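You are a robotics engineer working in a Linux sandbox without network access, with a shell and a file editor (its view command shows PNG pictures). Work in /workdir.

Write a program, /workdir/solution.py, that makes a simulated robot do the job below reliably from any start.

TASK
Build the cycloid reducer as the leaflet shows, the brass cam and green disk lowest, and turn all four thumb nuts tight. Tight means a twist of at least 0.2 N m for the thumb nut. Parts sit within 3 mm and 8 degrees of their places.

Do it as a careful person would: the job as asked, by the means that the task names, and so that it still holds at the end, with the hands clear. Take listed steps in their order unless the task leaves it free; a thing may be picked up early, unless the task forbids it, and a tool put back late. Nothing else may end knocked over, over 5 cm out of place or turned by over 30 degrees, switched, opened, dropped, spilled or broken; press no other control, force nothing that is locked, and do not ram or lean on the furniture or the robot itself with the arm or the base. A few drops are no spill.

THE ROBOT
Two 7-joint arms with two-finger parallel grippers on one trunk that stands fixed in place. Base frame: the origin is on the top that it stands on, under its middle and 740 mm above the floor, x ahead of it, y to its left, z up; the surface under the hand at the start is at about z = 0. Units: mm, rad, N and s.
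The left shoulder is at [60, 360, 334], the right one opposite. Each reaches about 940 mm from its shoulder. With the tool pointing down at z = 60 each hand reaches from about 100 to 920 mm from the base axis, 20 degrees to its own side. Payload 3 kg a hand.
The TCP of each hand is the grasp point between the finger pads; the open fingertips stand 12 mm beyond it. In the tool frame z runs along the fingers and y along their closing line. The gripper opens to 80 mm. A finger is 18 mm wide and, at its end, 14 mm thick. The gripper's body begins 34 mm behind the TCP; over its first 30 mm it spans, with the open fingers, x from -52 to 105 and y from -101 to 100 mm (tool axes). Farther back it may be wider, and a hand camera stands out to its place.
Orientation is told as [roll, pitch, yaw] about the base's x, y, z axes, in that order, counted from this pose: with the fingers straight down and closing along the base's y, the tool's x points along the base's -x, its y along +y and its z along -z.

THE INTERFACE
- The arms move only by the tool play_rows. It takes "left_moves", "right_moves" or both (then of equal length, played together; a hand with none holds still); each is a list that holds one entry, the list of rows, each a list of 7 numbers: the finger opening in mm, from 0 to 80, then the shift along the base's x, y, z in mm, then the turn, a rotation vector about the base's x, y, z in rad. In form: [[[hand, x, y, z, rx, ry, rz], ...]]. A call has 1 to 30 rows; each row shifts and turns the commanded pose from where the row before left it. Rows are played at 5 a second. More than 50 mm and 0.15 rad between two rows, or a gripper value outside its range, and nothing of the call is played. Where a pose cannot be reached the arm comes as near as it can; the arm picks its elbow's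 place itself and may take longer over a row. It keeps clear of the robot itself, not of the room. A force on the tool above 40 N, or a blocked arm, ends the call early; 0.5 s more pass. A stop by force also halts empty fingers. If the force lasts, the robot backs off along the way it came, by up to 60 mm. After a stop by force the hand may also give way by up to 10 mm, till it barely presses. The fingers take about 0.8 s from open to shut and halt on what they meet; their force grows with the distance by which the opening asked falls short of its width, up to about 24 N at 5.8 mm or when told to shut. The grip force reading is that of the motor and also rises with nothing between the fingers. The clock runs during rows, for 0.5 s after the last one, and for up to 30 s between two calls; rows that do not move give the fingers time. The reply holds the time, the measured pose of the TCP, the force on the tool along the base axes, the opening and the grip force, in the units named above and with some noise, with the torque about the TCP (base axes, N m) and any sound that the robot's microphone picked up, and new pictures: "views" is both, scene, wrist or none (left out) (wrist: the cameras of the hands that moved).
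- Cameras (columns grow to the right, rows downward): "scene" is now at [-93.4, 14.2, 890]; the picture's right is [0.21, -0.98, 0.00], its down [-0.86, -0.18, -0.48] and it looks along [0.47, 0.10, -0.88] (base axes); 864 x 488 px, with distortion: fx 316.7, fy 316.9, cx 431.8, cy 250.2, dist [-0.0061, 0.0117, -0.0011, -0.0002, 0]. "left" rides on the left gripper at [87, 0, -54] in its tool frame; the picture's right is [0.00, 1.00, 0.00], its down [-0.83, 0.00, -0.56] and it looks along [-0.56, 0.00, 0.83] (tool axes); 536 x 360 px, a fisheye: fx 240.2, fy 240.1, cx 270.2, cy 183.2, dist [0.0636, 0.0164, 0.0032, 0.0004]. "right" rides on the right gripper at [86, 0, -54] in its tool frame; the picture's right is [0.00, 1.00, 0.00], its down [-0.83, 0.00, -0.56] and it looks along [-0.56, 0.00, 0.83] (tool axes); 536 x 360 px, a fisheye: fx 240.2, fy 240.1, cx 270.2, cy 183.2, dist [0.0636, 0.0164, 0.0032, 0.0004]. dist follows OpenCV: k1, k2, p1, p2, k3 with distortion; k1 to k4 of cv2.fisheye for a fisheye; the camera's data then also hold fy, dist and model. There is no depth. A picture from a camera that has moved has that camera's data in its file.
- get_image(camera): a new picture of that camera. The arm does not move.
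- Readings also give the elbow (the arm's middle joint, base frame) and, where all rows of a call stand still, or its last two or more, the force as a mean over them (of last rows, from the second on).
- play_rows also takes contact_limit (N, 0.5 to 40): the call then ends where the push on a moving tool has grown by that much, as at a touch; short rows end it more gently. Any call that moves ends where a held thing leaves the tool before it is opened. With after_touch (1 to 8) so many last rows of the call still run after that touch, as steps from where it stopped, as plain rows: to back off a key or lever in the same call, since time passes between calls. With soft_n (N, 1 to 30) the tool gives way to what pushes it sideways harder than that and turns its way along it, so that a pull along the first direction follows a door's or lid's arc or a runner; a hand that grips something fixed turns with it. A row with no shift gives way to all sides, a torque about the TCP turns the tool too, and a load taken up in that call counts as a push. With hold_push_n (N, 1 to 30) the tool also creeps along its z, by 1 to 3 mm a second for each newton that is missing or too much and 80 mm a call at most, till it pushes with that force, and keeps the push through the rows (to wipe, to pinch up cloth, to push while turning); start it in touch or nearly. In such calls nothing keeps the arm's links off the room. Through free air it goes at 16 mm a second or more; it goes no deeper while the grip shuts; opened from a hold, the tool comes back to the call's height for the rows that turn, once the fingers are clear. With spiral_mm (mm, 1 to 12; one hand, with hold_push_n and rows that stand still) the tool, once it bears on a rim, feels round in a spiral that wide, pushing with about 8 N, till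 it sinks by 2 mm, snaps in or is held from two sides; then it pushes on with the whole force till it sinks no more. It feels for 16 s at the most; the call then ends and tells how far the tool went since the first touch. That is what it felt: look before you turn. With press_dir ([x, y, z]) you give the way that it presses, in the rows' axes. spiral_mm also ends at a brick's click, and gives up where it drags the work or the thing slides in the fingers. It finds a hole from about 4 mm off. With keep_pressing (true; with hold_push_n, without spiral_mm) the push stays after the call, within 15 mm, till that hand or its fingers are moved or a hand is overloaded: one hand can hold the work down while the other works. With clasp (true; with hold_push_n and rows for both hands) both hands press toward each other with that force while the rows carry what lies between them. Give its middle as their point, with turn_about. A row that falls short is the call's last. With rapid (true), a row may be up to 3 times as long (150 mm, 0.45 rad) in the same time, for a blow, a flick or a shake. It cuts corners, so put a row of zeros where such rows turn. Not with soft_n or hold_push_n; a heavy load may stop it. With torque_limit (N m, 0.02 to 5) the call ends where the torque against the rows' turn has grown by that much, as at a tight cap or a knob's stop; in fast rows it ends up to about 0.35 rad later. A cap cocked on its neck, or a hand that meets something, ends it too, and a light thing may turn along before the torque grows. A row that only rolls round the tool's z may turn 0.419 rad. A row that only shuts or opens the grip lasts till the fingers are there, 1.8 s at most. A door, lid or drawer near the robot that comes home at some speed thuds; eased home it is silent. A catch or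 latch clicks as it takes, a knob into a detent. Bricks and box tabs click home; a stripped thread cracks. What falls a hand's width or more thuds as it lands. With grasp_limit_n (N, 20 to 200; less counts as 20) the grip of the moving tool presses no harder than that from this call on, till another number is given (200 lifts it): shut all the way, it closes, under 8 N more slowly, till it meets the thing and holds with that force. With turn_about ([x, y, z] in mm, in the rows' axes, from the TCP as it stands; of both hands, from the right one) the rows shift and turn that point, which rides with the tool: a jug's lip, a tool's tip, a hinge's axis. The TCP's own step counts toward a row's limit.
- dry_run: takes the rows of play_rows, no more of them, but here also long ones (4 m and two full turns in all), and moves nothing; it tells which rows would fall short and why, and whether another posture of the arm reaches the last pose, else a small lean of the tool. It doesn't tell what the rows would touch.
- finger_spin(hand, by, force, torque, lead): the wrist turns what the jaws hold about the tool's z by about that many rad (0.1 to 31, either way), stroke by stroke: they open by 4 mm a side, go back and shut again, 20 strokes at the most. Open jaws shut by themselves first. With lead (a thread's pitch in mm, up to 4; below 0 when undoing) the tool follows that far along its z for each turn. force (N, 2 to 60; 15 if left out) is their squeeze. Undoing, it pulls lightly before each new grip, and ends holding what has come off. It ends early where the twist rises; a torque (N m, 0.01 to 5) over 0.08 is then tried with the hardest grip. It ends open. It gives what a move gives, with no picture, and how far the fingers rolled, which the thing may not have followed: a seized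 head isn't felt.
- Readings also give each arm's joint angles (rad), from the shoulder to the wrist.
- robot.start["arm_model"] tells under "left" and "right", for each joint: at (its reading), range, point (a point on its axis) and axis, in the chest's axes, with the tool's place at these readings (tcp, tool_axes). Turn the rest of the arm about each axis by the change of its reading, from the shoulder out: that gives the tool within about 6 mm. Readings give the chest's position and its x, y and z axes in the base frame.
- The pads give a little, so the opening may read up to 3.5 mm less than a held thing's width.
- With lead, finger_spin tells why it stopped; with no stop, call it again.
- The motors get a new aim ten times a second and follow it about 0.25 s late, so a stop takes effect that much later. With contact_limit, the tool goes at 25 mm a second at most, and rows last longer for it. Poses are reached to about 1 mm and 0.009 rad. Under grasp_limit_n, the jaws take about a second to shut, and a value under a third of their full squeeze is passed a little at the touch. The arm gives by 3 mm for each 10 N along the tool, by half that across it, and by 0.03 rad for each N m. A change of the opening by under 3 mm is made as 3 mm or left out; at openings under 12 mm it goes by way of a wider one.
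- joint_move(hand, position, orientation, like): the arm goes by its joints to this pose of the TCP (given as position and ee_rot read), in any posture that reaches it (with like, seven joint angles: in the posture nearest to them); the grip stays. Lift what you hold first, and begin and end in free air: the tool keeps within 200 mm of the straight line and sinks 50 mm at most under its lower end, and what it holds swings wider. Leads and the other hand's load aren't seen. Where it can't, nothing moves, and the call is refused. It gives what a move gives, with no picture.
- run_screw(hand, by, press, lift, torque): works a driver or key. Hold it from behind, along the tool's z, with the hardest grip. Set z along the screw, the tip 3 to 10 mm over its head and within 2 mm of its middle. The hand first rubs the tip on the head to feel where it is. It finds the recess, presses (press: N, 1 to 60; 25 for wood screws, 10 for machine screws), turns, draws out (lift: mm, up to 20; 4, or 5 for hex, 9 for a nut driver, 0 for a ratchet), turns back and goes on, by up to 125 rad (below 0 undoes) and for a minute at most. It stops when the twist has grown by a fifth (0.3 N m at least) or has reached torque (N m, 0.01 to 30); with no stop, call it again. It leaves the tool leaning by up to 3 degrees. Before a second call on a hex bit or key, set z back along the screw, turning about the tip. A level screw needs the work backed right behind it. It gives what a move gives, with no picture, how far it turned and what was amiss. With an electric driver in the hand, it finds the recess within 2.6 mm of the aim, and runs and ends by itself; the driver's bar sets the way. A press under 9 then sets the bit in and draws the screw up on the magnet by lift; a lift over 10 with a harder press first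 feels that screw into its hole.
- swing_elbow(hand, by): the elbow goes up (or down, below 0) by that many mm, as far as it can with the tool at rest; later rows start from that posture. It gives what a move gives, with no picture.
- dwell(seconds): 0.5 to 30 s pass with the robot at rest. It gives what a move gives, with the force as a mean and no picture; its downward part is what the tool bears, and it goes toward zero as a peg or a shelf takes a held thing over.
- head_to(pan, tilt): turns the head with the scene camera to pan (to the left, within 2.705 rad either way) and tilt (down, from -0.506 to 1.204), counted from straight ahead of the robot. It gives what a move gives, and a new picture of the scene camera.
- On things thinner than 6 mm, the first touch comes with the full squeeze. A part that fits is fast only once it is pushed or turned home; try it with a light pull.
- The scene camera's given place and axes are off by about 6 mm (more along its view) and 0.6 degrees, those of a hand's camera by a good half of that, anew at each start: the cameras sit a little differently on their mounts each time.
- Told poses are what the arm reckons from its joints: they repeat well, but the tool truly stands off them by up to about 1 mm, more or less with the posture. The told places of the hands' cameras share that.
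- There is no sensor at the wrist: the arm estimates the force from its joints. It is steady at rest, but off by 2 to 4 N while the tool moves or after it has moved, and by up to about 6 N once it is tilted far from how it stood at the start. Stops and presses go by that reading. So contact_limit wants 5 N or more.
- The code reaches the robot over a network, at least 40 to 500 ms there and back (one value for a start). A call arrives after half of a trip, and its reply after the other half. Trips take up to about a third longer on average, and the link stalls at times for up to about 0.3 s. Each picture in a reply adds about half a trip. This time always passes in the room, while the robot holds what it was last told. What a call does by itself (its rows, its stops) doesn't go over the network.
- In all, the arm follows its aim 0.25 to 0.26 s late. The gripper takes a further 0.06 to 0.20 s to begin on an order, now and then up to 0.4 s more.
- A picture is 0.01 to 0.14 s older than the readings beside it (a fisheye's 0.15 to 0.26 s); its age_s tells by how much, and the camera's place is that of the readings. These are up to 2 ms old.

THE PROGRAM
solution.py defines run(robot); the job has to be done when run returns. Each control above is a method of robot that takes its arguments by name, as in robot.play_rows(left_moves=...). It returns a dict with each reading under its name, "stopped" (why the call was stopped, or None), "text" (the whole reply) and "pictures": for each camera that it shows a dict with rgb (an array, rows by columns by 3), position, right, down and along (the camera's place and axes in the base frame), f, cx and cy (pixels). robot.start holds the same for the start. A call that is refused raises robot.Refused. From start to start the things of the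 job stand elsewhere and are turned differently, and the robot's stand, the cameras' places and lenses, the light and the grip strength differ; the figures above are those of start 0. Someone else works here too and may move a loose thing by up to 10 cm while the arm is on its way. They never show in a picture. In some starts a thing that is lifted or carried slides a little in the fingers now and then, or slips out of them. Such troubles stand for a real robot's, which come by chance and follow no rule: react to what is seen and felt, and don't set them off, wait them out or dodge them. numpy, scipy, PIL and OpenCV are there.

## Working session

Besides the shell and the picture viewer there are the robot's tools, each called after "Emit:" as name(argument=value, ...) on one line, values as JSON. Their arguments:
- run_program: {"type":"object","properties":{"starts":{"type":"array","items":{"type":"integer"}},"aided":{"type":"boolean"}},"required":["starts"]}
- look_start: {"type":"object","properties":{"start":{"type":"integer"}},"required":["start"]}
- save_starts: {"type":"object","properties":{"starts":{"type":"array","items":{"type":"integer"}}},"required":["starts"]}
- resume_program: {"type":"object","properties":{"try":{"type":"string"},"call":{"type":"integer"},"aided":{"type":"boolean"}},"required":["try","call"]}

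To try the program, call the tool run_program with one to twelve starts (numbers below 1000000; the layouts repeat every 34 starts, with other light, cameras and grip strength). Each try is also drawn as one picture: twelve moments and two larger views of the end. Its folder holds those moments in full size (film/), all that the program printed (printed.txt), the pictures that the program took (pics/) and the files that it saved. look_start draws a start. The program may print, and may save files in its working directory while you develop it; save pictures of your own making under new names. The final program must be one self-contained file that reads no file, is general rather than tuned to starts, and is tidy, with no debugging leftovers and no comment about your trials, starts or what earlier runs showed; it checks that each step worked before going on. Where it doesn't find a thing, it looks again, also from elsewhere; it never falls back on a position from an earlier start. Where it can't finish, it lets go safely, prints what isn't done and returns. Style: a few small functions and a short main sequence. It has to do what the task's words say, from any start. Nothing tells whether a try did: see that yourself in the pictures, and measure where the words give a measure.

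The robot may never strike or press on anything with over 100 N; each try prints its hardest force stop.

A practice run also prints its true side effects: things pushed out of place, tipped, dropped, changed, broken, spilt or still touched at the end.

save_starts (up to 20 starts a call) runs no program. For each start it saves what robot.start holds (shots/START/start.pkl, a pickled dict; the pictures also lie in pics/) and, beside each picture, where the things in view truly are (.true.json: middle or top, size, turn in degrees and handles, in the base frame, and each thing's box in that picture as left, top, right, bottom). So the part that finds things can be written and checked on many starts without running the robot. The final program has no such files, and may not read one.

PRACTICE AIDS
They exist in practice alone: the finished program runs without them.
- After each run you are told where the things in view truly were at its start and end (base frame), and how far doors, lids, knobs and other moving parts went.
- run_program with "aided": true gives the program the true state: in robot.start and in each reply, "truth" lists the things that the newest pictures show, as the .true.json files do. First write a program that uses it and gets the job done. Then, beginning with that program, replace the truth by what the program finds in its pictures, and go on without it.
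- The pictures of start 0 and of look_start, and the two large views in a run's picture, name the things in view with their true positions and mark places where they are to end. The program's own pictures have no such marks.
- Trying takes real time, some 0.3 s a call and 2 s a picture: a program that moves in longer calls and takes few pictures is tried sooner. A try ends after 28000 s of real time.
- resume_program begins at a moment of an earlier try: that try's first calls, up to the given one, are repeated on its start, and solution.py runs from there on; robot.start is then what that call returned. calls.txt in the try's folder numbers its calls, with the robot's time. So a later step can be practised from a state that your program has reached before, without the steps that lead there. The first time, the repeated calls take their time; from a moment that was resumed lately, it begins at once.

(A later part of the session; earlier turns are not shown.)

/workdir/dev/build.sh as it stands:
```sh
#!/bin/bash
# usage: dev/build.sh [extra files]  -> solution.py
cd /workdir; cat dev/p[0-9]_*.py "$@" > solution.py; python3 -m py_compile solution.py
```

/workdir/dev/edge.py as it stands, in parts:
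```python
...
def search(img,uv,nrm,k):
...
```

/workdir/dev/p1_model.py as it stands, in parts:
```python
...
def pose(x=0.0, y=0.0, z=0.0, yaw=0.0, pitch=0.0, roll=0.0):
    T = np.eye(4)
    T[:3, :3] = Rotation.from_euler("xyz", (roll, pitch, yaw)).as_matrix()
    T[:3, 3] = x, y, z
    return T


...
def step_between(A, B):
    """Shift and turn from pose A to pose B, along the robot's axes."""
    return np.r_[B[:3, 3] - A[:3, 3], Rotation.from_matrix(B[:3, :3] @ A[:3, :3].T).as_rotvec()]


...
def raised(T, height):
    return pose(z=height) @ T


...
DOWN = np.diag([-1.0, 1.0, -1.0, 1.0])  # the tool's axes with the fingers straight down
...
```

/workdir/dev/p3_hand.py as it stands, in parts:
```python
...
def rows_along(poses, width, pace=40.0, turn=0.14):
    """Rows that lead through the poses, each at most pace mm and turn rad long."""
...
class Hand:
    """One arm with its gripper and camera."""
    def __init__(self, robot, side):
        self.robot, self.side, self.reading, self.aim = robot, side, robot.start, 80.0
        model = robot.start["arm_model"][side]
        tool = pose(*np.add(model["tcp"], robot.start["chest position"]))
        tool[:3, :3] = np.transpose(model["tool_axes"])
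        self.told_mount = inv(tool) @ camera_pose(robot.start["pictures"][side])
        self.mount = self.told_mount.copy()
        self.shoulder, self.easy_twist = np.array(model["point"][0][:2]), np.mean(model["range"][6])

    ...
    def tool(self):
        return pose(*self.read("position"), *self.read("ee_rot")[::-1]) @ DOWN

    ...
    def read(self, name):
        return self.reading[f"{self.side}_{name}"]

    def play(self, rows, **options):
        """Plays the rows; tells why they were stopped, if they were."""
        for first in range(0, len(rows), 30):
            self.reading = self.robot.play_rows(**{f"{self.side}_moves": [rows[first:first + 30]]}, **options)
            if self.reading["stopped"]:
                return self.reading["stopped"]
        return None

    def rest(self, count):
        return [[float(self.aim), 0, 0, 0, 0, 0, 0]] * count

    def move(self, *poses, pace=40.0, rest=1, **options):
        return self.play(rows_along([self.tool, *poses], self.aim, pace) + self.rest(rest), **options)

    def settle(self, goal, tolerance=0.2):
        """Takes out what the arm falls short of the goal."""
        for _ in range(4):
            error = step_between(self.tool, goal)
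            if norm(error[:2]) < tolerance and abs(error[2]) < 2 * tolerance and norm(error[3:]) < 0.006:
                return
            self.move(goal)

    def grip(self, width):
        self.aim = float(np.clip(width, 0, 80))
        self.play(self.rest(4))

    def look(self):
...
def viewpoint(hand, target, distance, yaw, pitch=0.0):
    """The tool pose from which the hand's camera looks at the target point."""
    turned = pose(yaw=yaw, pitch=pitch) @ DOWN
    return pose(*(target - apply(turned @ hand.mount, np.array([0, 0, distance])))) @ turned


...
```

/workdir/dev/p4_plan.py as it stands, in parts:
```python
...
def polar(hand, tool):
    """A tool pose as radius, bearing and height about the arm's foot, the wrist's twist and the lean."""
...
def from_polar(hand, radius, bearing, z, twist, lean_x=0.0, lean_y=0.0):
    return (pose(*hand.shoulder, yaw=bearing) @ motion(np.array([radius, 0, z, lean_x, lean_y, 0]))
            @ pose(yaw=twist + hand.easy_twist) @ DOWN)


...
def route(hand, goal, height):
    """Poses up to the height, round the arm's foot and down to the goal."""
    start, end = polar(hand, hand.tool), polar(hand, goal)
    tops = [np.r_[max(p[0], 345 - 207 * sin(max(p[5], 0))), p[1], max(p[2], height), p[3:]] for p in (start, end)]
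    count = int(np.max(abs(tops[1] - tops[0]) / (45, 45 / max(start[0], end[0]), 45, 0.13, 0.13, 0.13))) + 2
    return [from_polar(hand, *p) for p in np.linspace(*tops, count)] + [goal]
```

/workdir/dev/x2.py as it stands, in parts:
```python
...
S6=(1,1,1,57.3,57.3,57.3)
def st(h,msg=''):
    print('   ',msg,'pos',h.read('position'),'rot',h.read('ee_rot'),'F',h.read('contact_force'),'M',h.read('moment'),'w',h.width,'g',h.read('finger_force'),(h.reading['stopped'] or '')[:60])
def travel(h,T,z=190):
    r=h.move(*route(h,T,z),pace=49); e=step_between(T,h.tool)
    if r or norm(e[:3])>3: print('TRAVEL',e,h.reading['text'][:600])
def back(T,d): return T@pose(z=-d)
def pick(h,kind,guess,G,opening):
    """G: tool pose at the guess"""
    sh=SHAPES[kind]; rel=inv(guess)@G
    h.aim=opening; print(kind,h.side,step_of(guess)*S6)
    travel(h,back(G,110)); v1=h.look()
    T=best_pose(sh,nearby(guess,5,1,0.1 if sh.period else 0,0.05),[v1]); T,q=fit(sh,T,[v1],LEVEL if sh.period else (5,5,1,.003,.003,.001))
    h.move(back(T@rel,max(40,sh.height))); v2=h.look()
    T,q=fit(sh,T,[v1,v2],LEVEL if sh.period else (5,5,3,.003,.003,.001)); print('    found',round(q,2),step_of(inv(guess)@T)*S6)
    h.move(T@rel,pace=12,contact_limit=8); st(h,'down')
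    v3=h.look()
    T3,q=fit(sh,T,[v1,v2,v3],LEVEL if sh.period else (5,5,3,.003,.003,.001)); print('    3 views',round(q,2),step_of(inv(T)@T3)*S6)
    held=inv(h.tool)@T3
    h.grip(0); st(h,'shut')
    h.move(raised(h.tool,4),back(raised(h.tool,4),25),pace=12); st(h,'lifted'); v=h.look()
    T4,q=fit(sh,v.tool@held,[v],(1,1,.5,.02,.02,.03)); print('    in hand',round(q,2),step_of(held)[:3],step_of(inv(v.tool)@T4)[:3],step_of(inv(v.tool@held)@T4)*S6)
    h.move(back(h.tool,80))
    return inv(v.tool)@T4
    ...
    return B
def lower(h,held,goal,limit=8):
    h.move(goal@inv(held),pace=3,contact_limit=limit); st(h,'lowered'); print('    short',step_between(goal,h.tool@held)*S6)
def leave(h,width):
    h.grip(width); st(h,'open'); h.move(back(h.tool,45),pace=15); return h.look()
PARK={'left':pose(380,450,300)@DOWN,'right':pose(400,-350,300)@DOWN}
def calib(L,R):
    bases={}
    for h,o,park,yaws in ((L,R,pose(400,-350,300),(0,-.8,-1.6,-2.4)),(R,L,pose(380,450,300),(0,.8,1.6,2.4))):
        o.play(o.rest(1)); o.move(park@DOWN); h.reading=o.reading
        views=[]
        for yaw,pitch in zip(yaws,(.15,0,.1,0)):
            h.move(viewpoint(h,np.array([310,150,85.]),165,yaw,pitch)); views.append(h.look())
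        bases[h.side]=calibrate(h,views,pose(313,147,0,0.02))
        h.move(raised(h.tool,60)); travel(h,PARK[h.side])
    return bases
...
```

```bash
cd /workdir; sed 's/np.float64//g' runs/011_start0/printed.txt | cut -c1-200
```

```text
(((3.0), (0.0), (0.0)),) [-0.2   0.3   0.1   0.78  1.84 -0.  ]
(((0.2), (0.0), (0.0)),) [-0.4  0.2  0.2  0.   0.   0. ]
(((0.2), (0.0), (0.0)),) [-0.6  0.3  0.1  0.   0.   0. ]
(((-0.1), (-0.0), (-0.0)),) [-0.5  0.2  0.1  0.   0.   0. ]
(((-0.1), (-0.0), (-0.0)),) [-0.4  0.3  0.1  0.   0.   0. ]
(((-0.2), (-0.0), (-0.0)),) [-0.2  0.3  0.1  0.   0.   0. ]
(((-0.2), (-0.0), (-0.0)),) [0.  0.2 0.2 0.  0.  0. ]
(((-0.4), (-0.0), (-0.0)),) [-0.4  0.1  0.2  0.   0.   0. ]
(((-0.4), (-0.0), (-0.0)),) [0.  0.1 0.2 0.  0.  0. ]
(((-3.0), (-0.0), (-0.0)),) [-0.6 -0.3  0.3  0.   0.   0. ]
(((0.1), (0.0), (0.0)),) [-0.6 -0.3  0.3  0.   0.   0. ]
(((0.1), (0.0), (0.0)),) [-0.7 -0.3  0.3  0.   0.   0. ]
(((0.2), (0.0), (0.0)),) [-0.9 -0.3  0.3  0.   0.   0. ]
(((0.4), (0.0), (0.0)),) [-0.1 -0.1 -0.1  0.   0.   0. ]
(((0.8), (0.0), (0.0)),) [-0.2  0.1 -0.2  0.   0.   0. ]
(((0.0), (3.0), (0.0)),) [-0.7 -0.4  0.1  0.   0.   0. ]
(((0.0), (0.2), (0.0)),) [-0.7 -0.6  0.   0.   0.   0. ]
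(((0.0), (0.2), (0.0)),) [ 0.2  0.5 -0.2  0.   0.   0. ]
(((-0.0), (-0.1), (-0.0)),) [ 0.2  0.7 -0.1  0.   0.   0. ]
(((-0.0), (-0.1), (-0.0)),) [ 0.2  0.8 -0.1  0.   0.   0. ]
(((-0.0), (-0.2), (-0.0)),) [ 0.2  1.  -0.1  0.   0.   0. ]
(((-0.0), (-0.2), (-0.0)),) [ 0.4 -0.1 -0.2  0.   0.   0. ]
(((-0.0), (-0.4), (-0.0)),) [ 0.4  0.3 -0.2  0.   0.   0. ]
(((-0.0), (-0.4), (-0.0)),) [-0.1  0.3 -0.2  0.   0.   0. ]
(((-0.0), (-3.0), (-0.0)),) [-0.5  0.  -0.5  0.   0.   0. ]
(((0.0), (0.1), (0.0)),) [-0.5 -0.1 -0.5  0.   0.   0. ]
(((0.0), (0.1), (0.0)),) [-0.5 -0.2 -0.5  0.   0.   0. ]
(((0.0), (0.2), (0.0)),) [-0.5 -0.4 -0.5  0.   0.   0. ]
(((0.0), (0.4), (0.0)),) [-0.7  0.4 -0.5  0.   0.   0. ]
(((0.0), (0.8), (0.0)),) [-0.7 -0.4 -0.5  0.   0.   0. ]
((0, 0, -10),) [-0.2  0.1  0.2  0.   0.   0. ]
((0, 0, -10),) [-0.2  0.  -0.1  0.   0.   0. ]
((0, 0, -10),) [-0.4  -0.3  -0.2   0.78  1.84 -0.  ]
((0, 0, -10),) [-0.8  0.1 -0.1  0.   0.   0. ]
((0, 0, 0),) [-0.8  0.   0.   0.   0.   0. ]
((0, 0, 12), (0.5, 0, 0), (0, 0, -12)) [-1.   -0.1  -0.1   0.78  1.84 -0.  ]
((0, 0, -3), (0, 0, -3), (0, 0, -3)) [ 0.3  0.  -0.1  0.   0.   0. ]
((0, 0, 9),) [-0.3 -0.1 -0.2  0.   0.   0. ]
((0, 0, 12), (0, 0.5, 0), (0, 0, -12)) [-0.4 -0.3 -0.2  0.   0.   0. ]
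((0, 0, -3), (0, 0, -3), (0, 0, -3)) [-0.3  0.1 -0.1  0.   0.   0. ]
((0, 0, 9),) [-0.6  0.  -0.4  0.   0.   0. ]
((0, 0, 12), (-0.7, 0, 0), (0, 0, -12)) [-1.   -0.4  -0.1   0.78  1.84 -0.  ]
((0, 0, -3), (0, 0, -3), (0, 0, -3)) [-0.7  0.  -0.1  0.   0.   0. ]
((0, 0, 9),) [-1.  -0.1 -0.3  0.   0.   0. ]
((0, 0, 12), (0, -0.7, 0), (0, 0, -12)) [-0.6  0.2  0.   0.   0.   0. ]
((0, 0, -3), (0, 0, -3), (0, 0, -3)) [-0.4 -0.1  0.   0.   0.   0. ]
((0, 0, 9),) [-0.5  0.1 -0.4  0.   0.   0. ]
((0, 0, 12), (0.3, 0.3, 0), (0, 0, -12)) [-0.7 -0.2  0.1  0.   0.   0. ]
((0, 0, -3), (0, 0, -3), (0, 0, -3)) [-0.4 -0.6  0.1  0.   0.   0. ]
((0, 0, 9),) [-0.5 -0.3 -0.2  0.   0.   0. ]
((4, 4, 12, 0.015, 0, 0.02), (0.5, 0, 0), (-4, -4, -6, -0.015, 0, -0.02), (0, 0, -6)) [-0.2  -0.    0.1   0.78  1.84 -0.  ]
((0, 0, -3), (0, 0, -3), (0, 0, -3)) [-0.1  -0.2  -0.2   0.78  1.84 -0.  ]
((0, 0, 9),) [-0.4   0.2  -0.7   0.78  1.84 -0.  ]
((4, 4, 12, 0.015, 0, 0.02), (0, 0.5, 0), (-4, -4, -6, -0.015, 0, -0.02), (0, 0, -6)) [-0.3   0.5   0.    1.84 -0.78  2.  ]
((0, 0, -3), (0, 0, -3), (0, 0, -3)) [-0.2   0.2  -0.5   1.84 -0.78  2.  ]
((0, 0, 9),) [-0.5   0.2  -0.7   1.84 -0.78  2.  ]
((4, 4, 12, 0.015, 0, 0.02), (-0.7, 0, 0), (-4, -4, -6, -0.015, 0, -0.02), (0, 0, -6)) [-0.2   0.5  -0.4   1.84 -0.78  4.  ]
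((0, 0, -3), (0, 0, -3), (0, 0, -3)) [-0.2   0.2  -0.1   1.84 -0.78  4.  ]
((0, 0, 9),) [-0.1   0.2  -0.1   1.84 -0.78  4.  ]
((4, 4, 12, 0.015, 0, 0.02), (0, -0.7, 0), (-4, -4, -6, -0.015, 0, -0.02), (0, 0, -6)) [-0.6  -0.   -0.1   1.84 -0.78  4.  ]
((0, 0, -3), (0, 0, -3), (0, 0, -3)) [-0.2 -0.2  0.2  0.   0.   4. ]
((0, 0, 9),) [-0.1  -0.2  -0.2   1.07 -2.62  4.  ]
((4, 4, 12, 0.015, 0, 0.02), (0.3, 0.3, 0), (-4, -4, -6, -0.015, 0, -0.02), (0, 0, -6)) [-0.3  -0.    0.    1.84 -0.78 -2.  ]
((0, 0, -3), (0, 0, -3), (0, 0, -3)) [-0.3  -0.   -0.1   1.84 -0.78 -2.  ]
((0, 0, 9),) [-0.5   0.2  -0.3   1.84 -0.78  0.  ]
```

```bash
cd /workdir
python3 - <<'EOF'
s=open('dev/p3_hand.py').read()
a=s.index('    def move(self'); b=s.index('    def grip(self')
s=s[:a]+'''    def move(self, *poses, pace=40.0, rest=1, **options):
        """Moves through the poses and keeps track of the commanded pose; tells why it was stopped, if it was."""
        start = self.goal
        stopped = self.play(rows_along([start, *poses], self.aim, pace) + self.rest(rest), **options)
        if stopped and "row's line" in stopped:
            start = [start, *poses][-2]
            line = step_between(start, poses[-1])[:3]
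            self.goal = pose(*(line * (line @ step_between(poses[-1], self.tool)[:3]) / (line @ line))) @ poses[-1]
        elif stopped or norm(step_between(poses[-1], self.tool)[:3]) > 8:
            self.goal = self.tool
        else:
            self.goal = poses[-1]
        return stopped

'''+s[b:]
s=s.replace("        self.mount = self.told_mount.copy()\n","        self.mount, self.goal = self.told_mount.copy(), self.tool\n")
open('dev/p3_hand.py','w').write(s)
s=open('dev/p4_plan.py').read()
s=s.replace("polar(hand, hand.tool), polar(hand, goal)","polar(hand, hand.goal), polar(hand, goal)")
open('dev/p4_plan.py','w').write(s)
s=open('dev/x2.py').read()
s=s.replace("print('TRAVEL',e,h.reading['text'][:600])","print('TRAVEL',e,r,h.reading['text'][-500:])\n    else: h.goal=pose(*(0.25*e[:3]))@h.goal")
s=s.replace("h.move(raised(h.tool,4),back(raised(h.tool,4),25)","h.move(raised(h.goal,4),back(raised(h.goal,4),25)").replace("back(h.tool,","back(h.goal,").replace("raised(h.tool,","raised(h.goal,")
a=s.index('def lower('); b=s.index('def leave')
s=s[:a]+'''def lower(h,held,goal,limit=12):
    G=goal@inv(held); via=[]
    for k in range(4):
        z=h.tool[2,3]
        r=h.move(*via,G,pace=3,contact_limit=limit); st(h,'lowered'); print('    short',step_between(goal,h.tool@held)*S6)
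        if not r or h.tool[2,3]>z-0.3: break
        give=pose(*step_between(h.goal,h.tool)[:2]); G=give@G; via=[give@h.goal]
'''+s[b:]
s=s.replace("PARK={'left':pose(380,450,300)@DOWN,'right':pose(400,-350,300)@DOWN}","PARK={'left':pose(120,780,400,1.0)@DOWN,'right':pose(120,-780,400,-1.0)@DOWN}")
s=s.replace("o.play(o.rest(1)); o.move(park@DOWN); h.reading=o.reading","travel(o,PARK[o.side])")
s=s.replace("h.move(viewpoint(h,np.array([310,150,85.]),165,yaw,pitch))","travel(h,viewpoint(h,np.array([310,150,85.]),165,yaw,pitch))")
open('dev/x2.py','w').write(s)
EOF
dev/build.sh dev/x2.py dev/x2m.py
```

```text
(no output)
```

Emit:
run_program(starts=[0], aided=true)

```text
start 0: the program ran to its end; ended at 309 s after 171 calls; force stops 3, the hardest at 47 N; side effects: none; picture: runs/012_start0/film.png
truly, at the start (base frame, mm): ring roller middle [474.0, -75.0, 11.0], turned -143.0 degrees; ring roller middle [381.0, 250.0, 11.0], turned 65.0 degrees; ring roller middle [483.0, -258.0, 11.0], turned 158.0 degrees; ring roller middle [174.0, -188.0, 11.0], turned 86.0 degrees; ring roller middle [186.0, 186.0, 11.0], turned -83.0 degrees; ring roller middle [138.0, 151.0, 11.0], turned 52.0 degrees; ring roller middle [202.0, 67.0, 11.0], turned -37.0 degrees; ring roller middle [514.0, 67.0, 11.0], turned 7.0 degrees; brass cam middle [202.0, 590.0, 5.0], turned 43.0 degrees; lobed disk middle [354.0, 548.0, 4.0], turned -170.0 degrees; steel cam middle [478.0, 193.0, 5.0], turned 58.0 degrees; lobed disk middle [247.0, 388.0, 4.0], turned -9.0 degrees; output flange middle [418.0, 49.0, 25.0], turned 168.0 degrees; ball bearing middle [91.0, -165.0, 6.0], turned -36.0 degrees; spider cover middle [419.0, 356.0, 4.0], turned -168.0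 degrees; thumb nut middle [262.0, -329.0, 6.0], turned -37.0 degrees
truly, at the end (base frame, mm): ring roller middle [366.0, 150.0, 89.0], turned -120.0 degrees; ring roller middle [310.0, 206.0, 89.0], turned 2.0 degrees; ring roller middle [350.0, 111.0, 89.0], turned -120.0 degrees; ring roller middle [310.0, 94.0, 89.0], turned 60.0 degrees; ring roller middle [186.0, 186.0, 11.0], turned -83.0 degrees; ring roller middle [254.0, 150.0, 89.0], turned 41.0 degrees; ring roller middle [270.0, 110.0, 89.0], turned -53.0 degrees; ring roller middle [350.0, 190.0, 89.0], turned 65.0 degrees; lobed disk middle [354.0, 548.0, 4.0], turned -170.0 degrees; steel cam middle [478.0, 193.0, 5.0], turned 58.0 degrees; lobed disk middle [247.0, 388.0, 4.0], turned -9.0 degrees; output flange middle [418.0, 49.0, 25.0], turned 168.0 degrees; ball bearing middle [91.0, -165.0, 6.0], turned -36.0 degrees; spider cover middle [419.0, 356.0, 4.0], turned -168.0 degrees; thumb nut middle [262.0, -329.0, 6.0], turned -37.0 degrees; thumb nut middle [190.0, -259.0, 6.0], turned -10.0 degrees
0.27 20.59  0.06  0.24 -0.07]
    lowered pos [310.3, 91.8, 118.2] rot [-0.004, -0.014, -2.651] F [0.9, -0.8, -0.4] M [-0.01, -0.01, -0.09] w 17.3 g 24.1 stopped in row 4 (left hand): the force on the tool changed 
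    short [ 0.31 -0.17 20.09  0.06  0.24 -0.18]
    lowered pos [310.6, 91.8, 117.4] rot [-0.004, -0.014, -2.651] F [-0.1, -0.6, -0.1] M [-0.13, -0.01, 0.0] w 17.3 g 23.8 stopped in row 4 (left hand): the force on the tool changed 
    short [ 0.61 -0.17 19.29  0.06  0.24 -0.18]
    lowered pos [311.1, 92.0, 117.1] rot [-0.004, -0.014, -2.651] F [-0.2, -0.6, 0.9] M [-0.06, 0.07, 0.14] w 17.3 g 23.8 stopped in row 4 (left hand): the force on the tool changed 
    short [ 1.11  0.03 18.99  0.06  0.24 -0.18]
    open pos [311.3, 91.5, 116.9] rot [-0.004, -0.014, -2.651] F [-0.2, -0.8, 0.3] M [-0.01, 0.01, 0.17] w 26.5 g 0.1 
grasp [ 3.04 -1.65 -0.45]
roller left [381. 250.   0.   0.   0.   0.]
    found 0.87 [ 0.05 -1.47 -0.16 -0.05 -0.02 -0.  ]
    down pos [380.9, 248.1, 22.4] rot [-0.003, -0.45, -1.651] F [-1.0, -0.8, -0.8] M [-0.01, -0.05, 0.18] w 32.6 g 0.0 
    3 views 0.85 [-0.04  0.1   0.08 -0.02  0.01 -0.  ]
    shut pos [380.9, 248.2, 22.3] rot [-0.003, -0.45, -1.651] F [-1.0, -0.7, -0.9] M [-0.02, -0.05, 0.18] w 17.0 g 24.3 
    lifted pos [381.4, 259.2, 48.4] rot [-0.003, -0.45, -1.651] F [-1.1, -1.3, -1.3] M [0.16, -0.24, 0.17] w 17.0 g 24.1 
    in hand 0.61 [10.17  0.13 20.05] [11.03 -0.25 19.55] [-0.3   1.02  0.08  2.06 -0.08 -0.04]
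    goal 5.3 [  0.    56.    78.     0.     0.   -62.07]
    in hand 0.68 [ 0.11  0.77  0.01  2.07 -0.62  0.01]
    base 0.76 [-0.63  0.12 -0.09  0.03  0.05  0.  ]
    err [ 0.8  -0.53 -0.09  0.14 -0.03 -0.24]
    lowered pos [310.1, 204.4, 121.7] rot [-0.007, -0.483, -2.735] F [1.7, -0.4, 0.1] M [0.2, 0.13, 0.08] w 17.0 g 24.3 stopped in row 4 (left hand): the force on the tool changed 
    short [ 0.71  0.12 21.01  0.26 -0.04 -0.29]
    lowered pos [309.8, 204.8, 121.2] rot [-0.007, -0.483, -2.735] F [1.0, -0.7, 0.2] M [0.21, 0.12, 0.01] w 17.0 g 24.3 stopped in row 4 (left hand): the force on the tool changed 
    short [ 0.41  0.52 20.51  0.26 -0.04 -0.29]
    lowered pos [309.9, 204.9, 121.2] rot [-0.005, -0.484, -2.735] F [-0.4, -0.3, 0.3] M [0.11, 0.06, 0.21] w 17.0 g 24.2 stopped in row 4 (left hand): the force on the tool changed 
    short [ 0.5   0.57 20.51  0.14 -0.03 -0.24]
    open pos [309.8, 204.9, 121.1] rot [-0.005, -0.484, -2.735] F [-0.2, -0.7, -0.5] M [0.1, 0.04, 0.21] w 26.2 g 0.1
```

```bash
cd /workdir; grep -v BASES runs/012_start0/printed.txt | grep -vE "^ +(shut|lifted|down|open)" | cut -c1-170; tail -1 runs/012_start0/calls.txt
```

```text
TRAVEL [445.6  277.4  -27.7   -0.01   0.02   0.6 ] stopped in row 15 (right hand): the force on the tool passed its limit at 47 N (the readings are from after the stop); 
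right_elbow: [110.0, -382.0, 656.0]
right joints allow a turn about the tool's z of: [1.92, -3.84]
chest position: [0.1, -0.1, 333.9]
chest axes: [[1.0, -0.0002, 0.0], [0.0002, 1.0, 0.0], [0.0, 0.0, 1.0]]
head pan, tilt: [0.211, 1.068]
stops so far: 1, the hardest at 47 N
stopped in row 15 (right hand): the force on the tool passed its limit at 47 N (the readings are from after the stop); the commanded pose is now the measured one
  he [-2.98 -0.27 -0.26  0.11  0.41 -0.31] [ 87.41  -3.56 -53.87] [310.53 148.84  -0.18   0.     0.     1.62] 2.1410459909467576 0.9973958333333334
  he [-1.37  2.31 -4.18 -1.06  0.83 -0.25] [ 86.85  -1.09 -58.54] [310.16 149.94  -0.35   0.     0.     4.19] 1.6692815061079642 0.9973958333333334
TRAVEL [402.8  275.5  -75.9    0.01   0.01   1.52] stopped in row 21 (right hand): the force on the tool passed its limit at 45 N (the readings are from after the stop); 
right_elbow: [86.9, -369.0, 659.1]
right joints allow a turn about the tool's z of: [2.967, -2.793]
chest position: [0.1, -0.2, 333.9]
chest axes: [[1.0, -0.0003, 0.0], [0.0003, 1.0, 0.0], [0.0, 0.0, 1.0]]
head pan, tilt: [0.211, 1.068]
stops so far: 2, the hardest at 47 N
stopped in row 21 (right hand): the force on the tool passed its limit at 45 N (the readings are from after the stop); the commanded pose is now the measured one
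grasp [6.   2.22 0.  ]
roller right [138. 151.   0.   0.   0.   0.]
    found 0.85 [ 0.48 -0.03 -0.72  0.    0.   -0.  ]
    3 views 0.87 [ 0.06 -0.    0.08 -0.01  0.   -0.  ]
    in hand 0.92 [-0.51  0.17 19.84] [-0.42 -0.2  19.99] [ 0.35  0.15 -0.16 -0.22  0.   -0.02]
    goal 6.0 [-56.    0.   78.    0.    0.  -10.5]
    in hand 0.9 [ 0.06  0.07  0.01  0.07 -0.2  -0.02]
    base 0.83 [-0.25  0.43 -0.13 -0.06  0.17 -0.03]
    err [ 0.07 -0.26  0.33 -0.08  0.37 -0.22]
    lowered pos [254.6, 149.3, 98.8] rot [0.016, -0.009, 2.03] F [0.1, 0.1, -0.1] M [-0.13, 0.02, 0.08] w 17.0 g 24.0 
    short [ 0.09 -0.47  0.63 -0.1   0.29 -0.22]
grasp [3.77 2.27 0.25]
roller right [186. 186.   0.   0.   0.   0.]
TRAVEL [ 34.3  -19.86  61.97   0.08   0.06  -0.09] None 0
right_finger_force: 0.0
right_joint angles: [0.693, 0.361, 0.682, 2.049, -0.41, 0.96, -0.56]
right_elbow: [159.0, -210.0, 607.1]
right hand out of reach, approached as far as the arm can: row 3 (row 3: the arm would meet the other arm; short by 4.0 mm and 0.017 rad)
right joints allow a turn about the tool's z of: [0.873, -0.873]
chest position: [0.1, -0.1, 333.9]
chest axes: [[1.0, 0.0, 0.0], [0.0, 1.0, 0.0], [0.0, 0.0, 1.0]]
head pan, tilt: [0.211, 1.068]
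stops so far: 2, the hardest at 47 N
    found 0.69 [-0.12 -0.16  0.32 -0.01  0.    0.  ]
    3 views 0.69 [ 0.18 -0.06  0.4  -0.01  0.01  0.  ]
    in hand 0.21 [-35.86  12.8  182.43] [-35.14  12.27 182.61] [ 0.86 -0.3  -0.08  0.11  0.13  0.03]
    goal 6.0 [-39.6  39.6  78.    0.    0.  -10.5]
    in hand 0.29 [-0.14  0.41  0.04 -0.2   0.    0.01]
    base 0.82 [-0.89  0.58 -0.64  0.1   0.37 -0.01]
    err [ 0.6  -0.52  0.59 -0.2  -0.35  0.1 ]
    lowered pos [286.2, 188.9, 264.3] rot [0.005, 0.154, 2.002] F [1.1, -0.8, 0.1] M [-0.07, 0.09, 0.0] w 0.0 g 18.3 
    short [ 1.4  -0.32  0.69 -0.2  -0.35  0.1 ]
grasp [6.  1.4 0. ]
roller right [474. -75.   0.   0.   0.   0.]
    found 0.79 [ 0.27  1.14 -2.33  0.01  0.01 -0.  ]
    3 views 0.8 [-0.05 -0.5   0.77  0.01  0.01 -0.  ]
    in hand 0.86 [ 0.78  0.01 19.17] [ 0.65 -0.06 19.1 ] [ 0.09  0.11  0.07 -0.47  0.08 -0.  ]
    goal 6.0 [56.    0.   78.    0.    0.   22.92]
    in hand 0.87 [ 0.01 -0.21  0.19 -0.   -0.01 -0.01]
    base 0.82 [ 1.19 -0.66  0.82 -0.11 -0.33 -0.12]
    err [ 0.3   0.05  0.31 -0.27 -0.15  0.21]
    lowered pos [365.9, 151.0, 98.8] rot [-0.004, 0.0, 1.813] F [-1.6, 1.6, 1.1] M [-0.04, 0.1, -0.04] w 17.0 g 23.9 
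    short [-0.72  0.84  0.41 -0.28 -0.09  0.33]
grasp [6.   1.04 0.  ]
roller right [ 483. -258.    0.    0.    0.    0.]
    found 0.81 [-0.49 -0.68  0.04  0.01 -0.01 -0.  ]
    3 views 0.85 [ 0.3   0.41 -0.73  0.   -0.01 -0.  ]
    in hand 0.88 [-0.92  0.29 20.99] [-0.94  0.03 21.3 ] [ 0.22 -0.12 -0.31 -0.26  0.22 -0.04]
    goal 4.9 [ 39.6  -39.6   78.     0.     0.    80.22]
    in hand 0.93 [ 0.02 -0.06  0.02 -0.05 -0.07 -0.03]
    base 0.81 [ 0.16 -0.34  0.24 -0.13  0.02  0.12]
    err [ 0.34 -0.03  0.63  0.04 -0.13  0.06]
    lowered pos [350.8, 109.9, 118.4] rot [-0.003, 0.002, 2.445] F [0.1, 0.3, -0.2] M [0.02, 0.11, 0.05] w 17.3 g 24.1 stopped in row 5 (right hand): the force on the too
    short [-0.06  0.07 18.63  0.04 -0.13  0.06]
    lowered pos [350.4, 110.0, 99.7] rot [-0.003, 0.002, 2.445] F [-0.4, 0.5, 0.8] M [-0.08, 0.03, -0.01] w 17.3 g 23.7 
    short [-0.46  0.17 -0.07  0.04 -0.13  0.06]
grasp [ 4.17  1.4  -0.25]
roller right [202.  67.   0.   0.   0.   0.]
    found 0.77 [ 0.13 -0.72 -0.23  0.03  0.02  0.  ]
    3 views 0.83 [ 0.21  0.98 -0.86  0.05  0.02  0.  ]
    in hand 0.9 [ 4.11  0.83 22.77] [ 4.25 -0.14 22.29] [ 0.91 -0.41  0.44  0.1  -0.43 -0.03]
    goal 5.5 [-39.6  -39.6   78.     0.     0.   -16.23]
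    in hand 0.86 [ 0.21 -0.3  -0.01 -0.54 -0.4   0.  ]
    base 0.78 [-0.63 -0.19  0.1   0.15  0.13  0.14]
    err [ 0.5  -0.62  0.2  -0.32 -0.    0.1 ]
    lowered pos [270.1, 109.5, 102.0] rot [0.002, -0.239, 1.131] F [0.4, 4.8, 2.4] M [-0.16, 0.21, -0.02] w 17.3 g 24.1 
    short [ 0.31  0.8   1.1  -0.27 -0.03  0.21]
grasp [5.41 0.38 0.  ]
roller right [514.  67.   0.   0.   0.   0.]
    found 0.81 [ 0.32 -0.15 -0.74  0.01 -0.01 -0.  ]
    3 views 0.84 [ 0.03 -0.15  0.03  0.01  0.01 -0.  ]
    in hand 0.88 [ 0.21 -0.05 20.21] [-0.14 -0.11 20.41] [ 0.34  0.07 -0.2  -0.49  0.5  -0.01]
    goal 3.8 [39.6 39.6 78.   0.   0.  57.3]
    in hand 0.85 [ 0.06 -0.04 -0.06 -0.23 -0.02 -0.01]
    base 0.82 [ 0.23 -0.03 -0.29 -0.   -0.02  0.  ]
    err [ 0.49 -0.19  0.22 -0.14 -0.03  0.15]
    lowered pos [349.8, 189.4, 98.7] rot [-0.001, -0.009, 1.396] F [0.3, 0.2, 1.1] M [-0.15, 0.03, 0.07] w 17.0 g 24.0 
    short [ 0.19  0.01  0.42 -0.14 -0.03  0.15]
TRAVEL [432.8 281.  -95.2   0.    0.    1.1] stopped in row 22 (right hand): the force on the tool passed its limit at 40 N (the readings are from after the stop); the co
right_elbow: [118.0, -371.1, 655.0]
right joints allow a turn about the tool's z of: [2.443, -3.142]
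chest position: [0.1, -0.1, 333.9]
chest axes: [[1.0, -0.0002, 0.0], [0.0002, 1.0, -0.0001], [0.0, 0.0001, 1.0]]
head pan, tilt: [0.211, 1.068]
stops so far: 3, the hardest at 47 N
stopped in row 22 (right hand): the force on the tool passed its limit at 40 N (the readings are from after the stop); the commanded pose is now the measured one
grasp [ 6.   -2.17  0.  ]
roller left [ 174. -188.    0.    0.    0.    0.]
    found 0.84 [-0.13 -1.86 -0.37 -0.02  0.02 -0.  ]
    3 views 0.88 [-0.01 -0.14 -0.21 -0.01  0.01 -0.  ]
    in hand 0.94 [-0.6  -0.89 19.58] [ 0.6  -0.02 19.59] [ 1.39  0.51 -0.01  0.38 -0.35 -0.01]
    goal 5.5 [ -0.   -56.    78.     0.     0.   -27.69]
    in hand 0.93 [ 0.05  0.12  0.03  0.05  0.1  -0.02]
    base 0.73 [-0.39 -0.87  0.02 -0.18 -0.06  0.09]
    err [ 0.41 -0.47 -0.31  0.06  0.24 -0.07]
    lowered pos [310.4, 91.7, 118.7] rot [-0.004, -0.014, -2.649] F [0.1, -0.7, -0.8] M [0.0, -0.18, -0.11] w 17.3 g 24.1 stopped in row 4 (left hand): the force on the t
    short [ 0.41 -0.27 20.59  0.06  0.24 -0.07]
    lowered pos [310.3, 91.8, 118.2] rot [-0.004, -0.014, -2.651] F [0.9, -0.8, -0.4] M [-0.01, -0.01, -0.09] w 17.3 g 24.1 stopped in row 4 (left hand): the force on the
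    short [ 0.31 -0.17 20.09  0.06  0.24 -0.18]
    lowered pos [310.6, 91.8, 117.4] rot [-0.004, -0.014, -2.651] F [-0.1, -0.6, -0.1] M [-0.13, -0.01, 0.0] w 17.3 g 23.8 stopped in row 4 (left hand): the force on the 
    short [ 0.61 -0.17 19.29  0.06  0.24 -0.18]
    lowered pos [311.1, 92.0, 117.1] rot [-0.004, -0.014, -2.651] F [-0.2, -0.6, 0.9] M [-0.06, 0.07, 0.14] w 17.3 g 23.8 stopped in row 4 (left hand): the force on the t
    short [ 1.11  0.03 18.99  0.06  0.24 -0.18]
grasp [ 3.04 -1.65 -0.45]
roller left [381. 250.   0.   0.   0.   0.]
    found 0.87 [ 0.05 -1.47 -0.16 -0.05 -0.02 -0.  ]
    3 views 0.85 [-0.04  0.1   0.08 -0.02  0.01 -0.  ]
    in hand 0.61 [10.17  0.13 20.05] [11.03 -0.25 19.55] [-0.3   1.02  0.08  2.06 -0.08 -0.04]
    goal 5.3 [  0.    56.    78.     0.     0.   -62.07]
    in hand 0.68 [ 0.11  0.77  0.01  2.07 -0.62  0.01]
    base 0.76 [-0.63  0.12 -0.09  0.03  0.05  0.  ]
    err [ 0.8  -0.53 -0.09  0.14 -0.03 -0.24]
    lowered pos [310.1, 204.4, 121.7] rot [-0.007, -0.483, -2.735] F [1.7, -0.4, 0.1] M [0.2, 0.13, 0.08] w 17.0 g 24.3 stopped in row 4 (left hand): the force on the too
    short [ 0.71  0.12 21.01  0.26 -0.04 -0.29]
    lowered pos [309.8, 204.8, 121.2] rot [-0.007, -0.483, -2.735] F [1.0, -0.7, 0.2] M [0.21, 0.12, 0.01] w 17.0 g 24.3 stopped in row 4 (left hand): the force on the to
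    short [ 0.41  0.52 20.51  0.26 -0.04 -0.29]
    lowered pos [309.9, 204.9, 121.2] rot [-0.005, -0.484, -2.735] F [-0.4, -0.3, 0.3] M [0.11, 0.06, 0.21] w 17.0 g 24.2 stopped in row 4 (left hand): the force on the t
    short [ 0.5   0.57 20.51  0.14 -0.03 -0.24]
171 308.8 s play_rows
```

```bash
cd /workdir; ls runs/012_start0/film; python3 - <<'EOF'
import cv2,numpy as np
ims=[cv2.resize(cv2.imread(f'shots/{n}/pics/000_scene.png'),None,fx=.55,fy=.55,interpolation=cv2.INTER_AREA) for n in range(0,20)]
for n,i in enumerate(ims): cv2.putText(i,str(n),(5,20),0,.7,(0,255,255),2)
cv2.imwrite('pics/a.png',np.vstack([np.hstack(ims[i:i+4]) for i in range(0,20,4)]))
EOF
```

```text
00_0s.png
01_21s.png
02_50s.png
03_68s.png
04_85s.png
05_100s.png
06_127s.png
07_151s.png
08_178s.png
09_210s.png
10_264s.png
11_309s.png
```

View /workdir/pics/a.png

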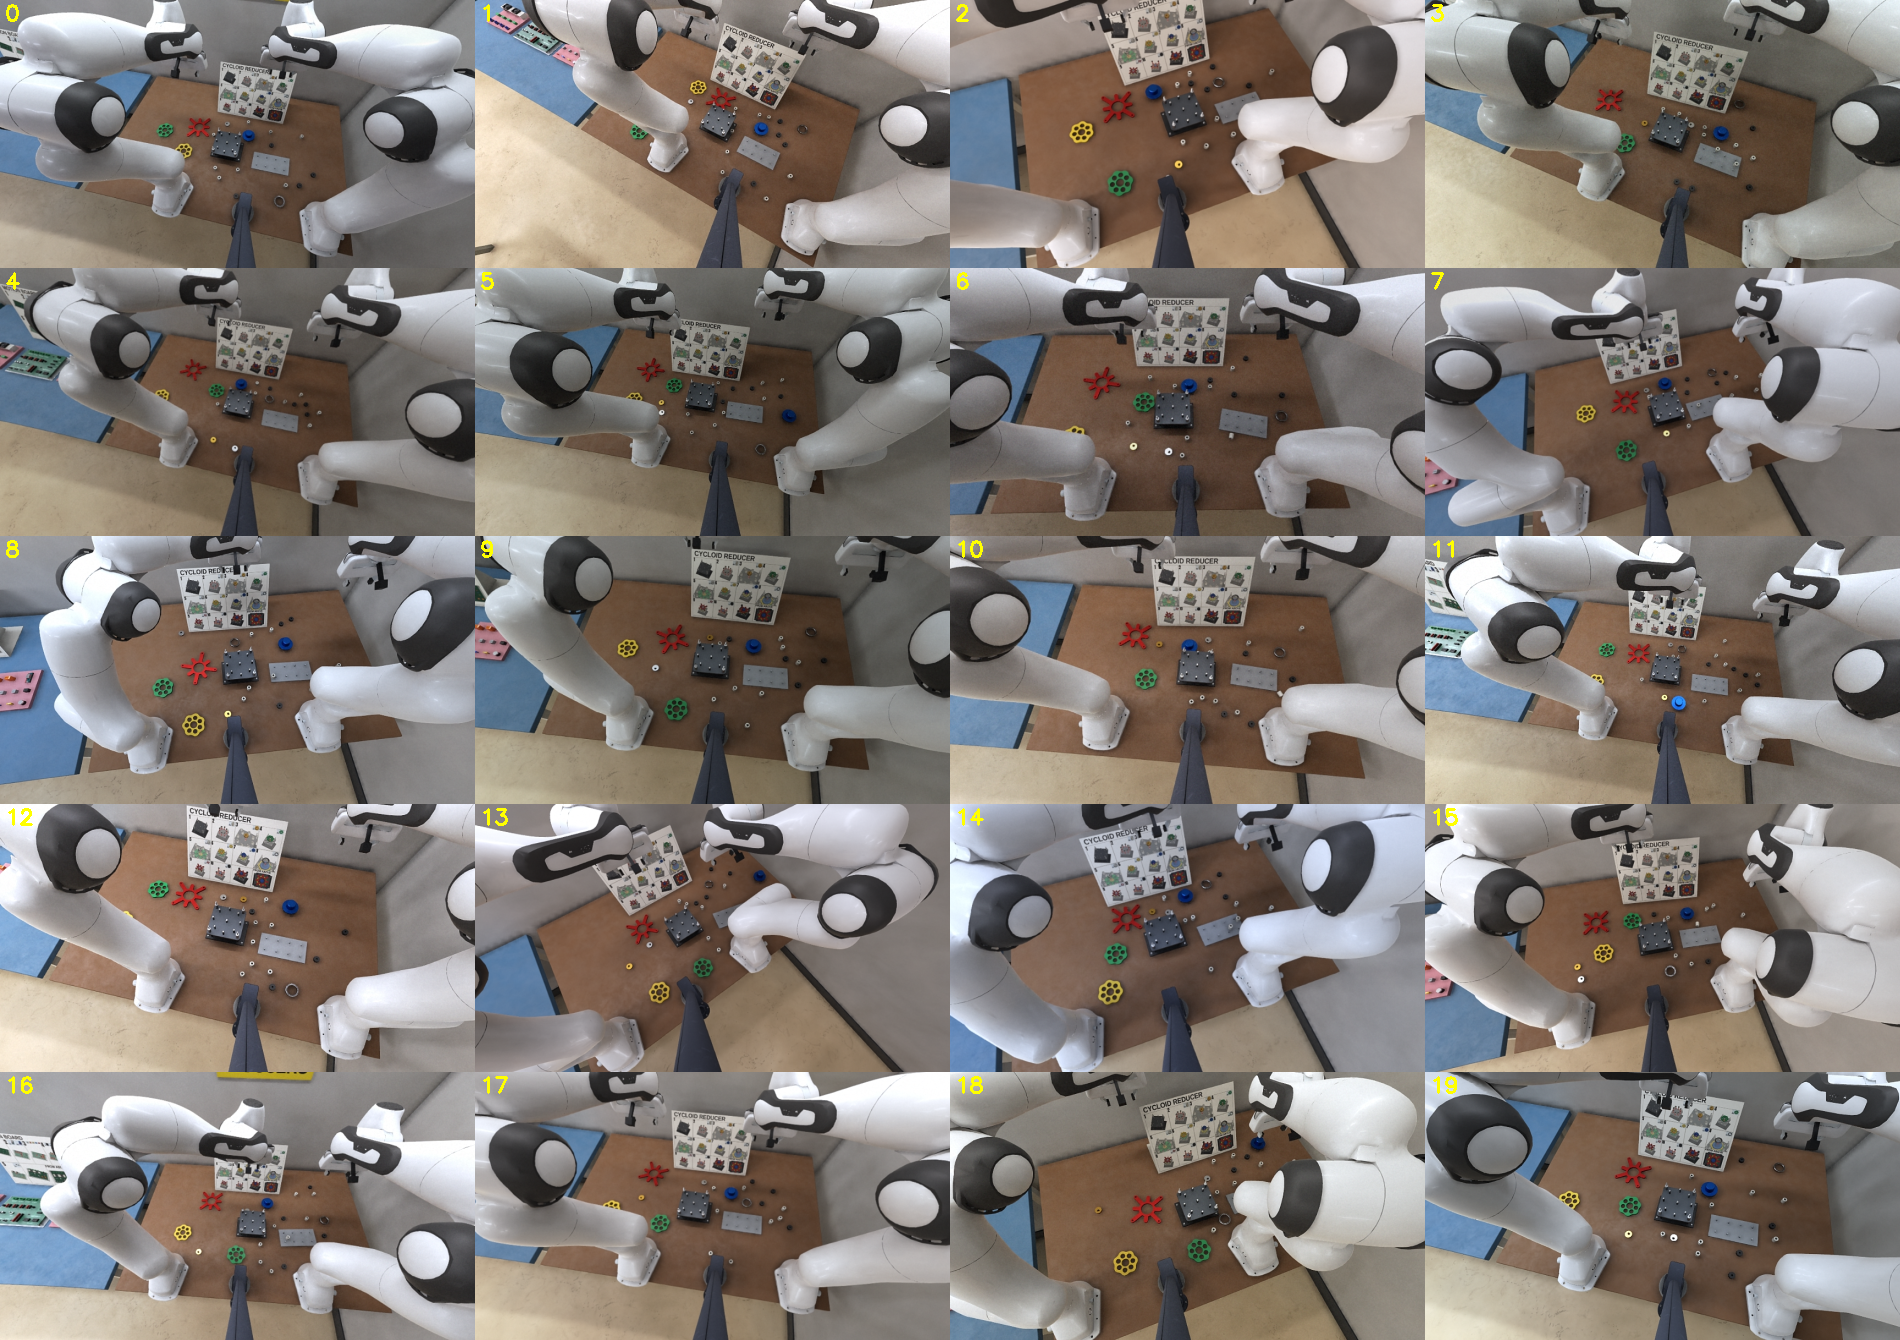

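```bash
cd /workdir
cat > dev/x3m.py <<'EOF'
import re
def probe(h,name,start,end,n=24):
    way=route(h,start,200); way=way[::max(1,len(way)//4)][:4]+[way[-2],start]
    poses=[h.goal]+way+[pose(*((end-start)[:3,3]*k/n))@start for k in range(1,n+1)]
    rows=[[40.,*step_between(a,b).tolist()] for a,b in zip(poses,poses[1:])]
    r=h.robot.dry_run(**{h.side+'_moves':[rows]})
    m=re.search(r'row (\d+)',r['text'])
    if not m: print(name,'OK',r['text'][:100]); return
    k=int(m.group(1)); return poses[k-1],r['text'][r['text'].find('(row'):][:110]
def run(robot):
    L=Hand(robot,'left'); R=Hand(robot,'right')
    travel(R,pose(450,-200,300)@DOWN)
    for b in (0,1.0):
        travel(L,from_polar(L,450,b,400,0.785))
        for z in (20,60,130,190):
            for cam,yaw in (('away',2.15),('side',0.58),('toward',-1.0+2*pi*0)):
                if cam=='toward': continue
                o=probe(R,'A',pose(260,60,z,yaw)@DOWN,pose(100,300,z,yaw)@DOWN)
                if o: print('A park',b,'z',z,cam,'dist',round(norm(o[0][:2,3]-L.shoulder)),o[1])
    for z in (20,60,130):
        for lean in (0,.3,.6,.9):
            for cam,tw in (('toward',0),('side',pi/2),('away',pi)):
                o=probe(R,'B',from_polar(R,340,.7,z,tw-.785,0,lean),from_polar(R,100,.7,z,tw-.785,0,lean))
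                if o: print('B z',z,'lean',lean,cam,'r',round(norm(o[0][:2,3]-R.shoulder)),o[1])
    for z in (20,130,200):
        for cam,yaw in (('toward',0),('side',pi/2),('away',pi)):
            o=probe(R,'C',pose(270,0,z,yaw)@DOWN,pose(30,0,z,yaw)@DOWN)
            if o: print('C front z',z,cam,o[0][:3,3],o[1])
            o=probe(R,'C',pose(200,0,z,yaw)@DOWN@pose(),pose(30,0,z,yaw)@DOWN) if 0 else None
    travel(R,pose(450,-300,300)@DOWN)
    for z in (20,130,200):
        for cam,yaw in (('toward',-pi/2-.5),('side',0),('away',-pi-.5)):
            o=probe(L,'C',pose(200,-120,z,yaw)@DOWN,pose(20,-24,z,yaw)@DOWN)
            if o: print('C diag z',z,cam,o[0][:3,3],o[1])
EOF
dev/build.sh dev/x2.py dev/x3m.py
```

```text
(no output)
```

Emit:
run_program(starts=[0], aided=true)

```text
start 0: the program ran to its end; ended at 14 s after 74 calls; force stops 0; side effects: none; picture: runs/013_start0/film.png
truly, at the start (base frame, mm): ring roller middle [474.0, -75.0, 11.0], turned -143.0 degrees; ring roller middle [381.0, 250.0, 11.0], turned 65.0 degrees; ring roller middle [483.0, -258.0, 11.0], turned 158.0 degrees; ring roller middle [174.0, -188.0, 11.0], turned 86.0 degrees; ring roller middle [186.0, 186.0, 11.0], turned -83.0 degrees; ring roller middle [138.0, 151.0, 11.0], turned 52.0 degrees; ring roller middle [202.0, 67.0, 11.0], turned -37.0 degrees; ring roller middle [514.0, 67.0, 11.0], turned 7.0 degrees; brass cam middle [202.0, 590.0, 5.0], turned 43.0 degrees; lobed disk middle [354.0, 548.0, 4.0], turned -170.0 degrees; steel cam middle [478.0, 193.0, 5.0], turned 58.0 degrees; lobed disk middle [247.0, 388.0, 4.0], turned -9.0 degrees; output flange middle [418.0, 49.0, 25.0], turned 168.0 degrees; ball bearing middle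 [91.0, -165.0, 6.0], turned -36.0 degrees; spider cover middle [419.0, 356.0, 4.0], turned -168.0 degrees; thumb nut middle [262.0, -329.0, 6.0], turned -37.0 degrees
truly, at the end (base frame, mm): ring roller middle [474.0, -75.0, 11.0], turned -143.0 degrees; ring roller middle [381.0, 250.0, 11.0], turned 65.0 degrees; ring roller middle [483.0, -258.0, 11.0], turned 158.0 degrees; ring roller middle [174.0, -188.0, 11.0], turned 86.0 degrees; ring roller middle [186.0, 186.0, 11.0], turned -83.0 degrees; ring roller middle [138.0, 151.0, 11.0], turned 52.0 degrees; ring roller middle [202.0, 67.0, 11.0], turned -37.0 degrees; ring roller middle [514.0, 67.0, 11.0], turned 7.0 degrees; brass cam middle [202.0, 590.0, 5.0], turned 43.0 degrees; lobed disk middle [354.0, 548.0, 4.0], turned -170.0 degrees; steel cam middle [478.0, 193.0, 5.0], turned 58.0 degrees; lobed disk middle [247.0, 388.0, 4.0], turned -9.0 degrees; output flange middle [418.0, 49.0, 25.0], turned 168.0 degrees; ball bearing middle [91.0, -165.0, 6.0], turned -36.0 degrees; spider cover middle [419.0, 356.0, 4.0], turned -168.0 degrees; thumb nut middle [262.0, -329.0, 6.0], turned -37.0 degrees
 z 20 side [140.   0.  20.] (row 20: the arm would meet the robot's body; short by 6.0 mm and 0.0 rad; no clear posture reaches the last p
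C front z 20 away [90.  0. 20.] (row 25: the arm would meet the robot's body; short by 6.0 mm and 0.0 rad; no clear posture reaches the last p
C front z 130 toward [110.   0. 130.] (row 23: the arm would meet the robot's body; short by 8.0 mm and 0.0 rad; no clear posture reaches the last p
C front z 130 side [110.   0. 130.] (row 23: the arm would meet the robot's body; short by 4.0 mm and 0.0 rad; no clear posture reaches the last p
C front z 130 away [ 60.   0. 130.] (row 28: the arm would meet the robot's body; short by 5.0 mm and 0.0 rad; no clear posture reaches the last p
C front z 200 toward [ 90.   0. 200.] (row 25: the arm would meet the robot's body; short by 11.0 mm and 0.0 rad; no clear posture reaches the last 
C front z 200 side [ 90.   0. 200.] (row 25: the arm would meet the robot's body; short by 9.0 mm and 0.0 rad; no clear posture reaches the last p
C front z 200 away [ 40.   0. 200.] (row 30: the arm would meet the robot's body; short by 10.0 mm and 0.0 rad; no clear posture reaches the last 
C diag z 20 toward [117.5 -76.   20. ] (row 18: the arm would meet the robot's body; short by 4.0 mm and 0.0 rad; no clear posture reaches the last p
C diag z 20 side [ 65. -48.  20.] (row 25: the arm would meet the robot's body; short by 7.0 mm and 0.0 rad; no clear posture reaches the last p
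C diag z 20 away [ 72.5 -52.   20. ] (row 24: the arm would meet the robot's body; short by 6.0 mm and 0.0 rad; no clear posture reaches the last p
C diag z 130 toward [ 87.5 -60.  130. ] (row 22: the arm would meet the robot's body; short by 9.0 mm and 0.0 rad; no clear posture reaches the last p
C diag z 130 side [ 27.5 -28.  130. ] (row 30: the arm would meet the robot's body; short by 7.0 mm and 0.0 rad; no clear posture reaches the last p
C diag z 130 away [ 42.5 -36.  130. ] (row 28: the arm would meet the robot's body; short by 11.0 mm and 0.0 rad; no clear posture reaches the last 
C diag z 200 toward [ 80. -56. 200.] (row 23: the arm would meet the robot's body; short by 5.0 mm and 0.0 rad; no clear posture reaches the last p
C diag z 200 side [ 35. -32. 200.] (row 29: the arm would meet the robot's body; short by 9.0 mm and 0.0 rad; no clear posture reaches the last p
C diag z 200 away [ 35. -32. 200.] (row 29: the arm would meet the robot's body; short by 6.0 mm and 0.0 rad; no clear posture reaches the last p
```

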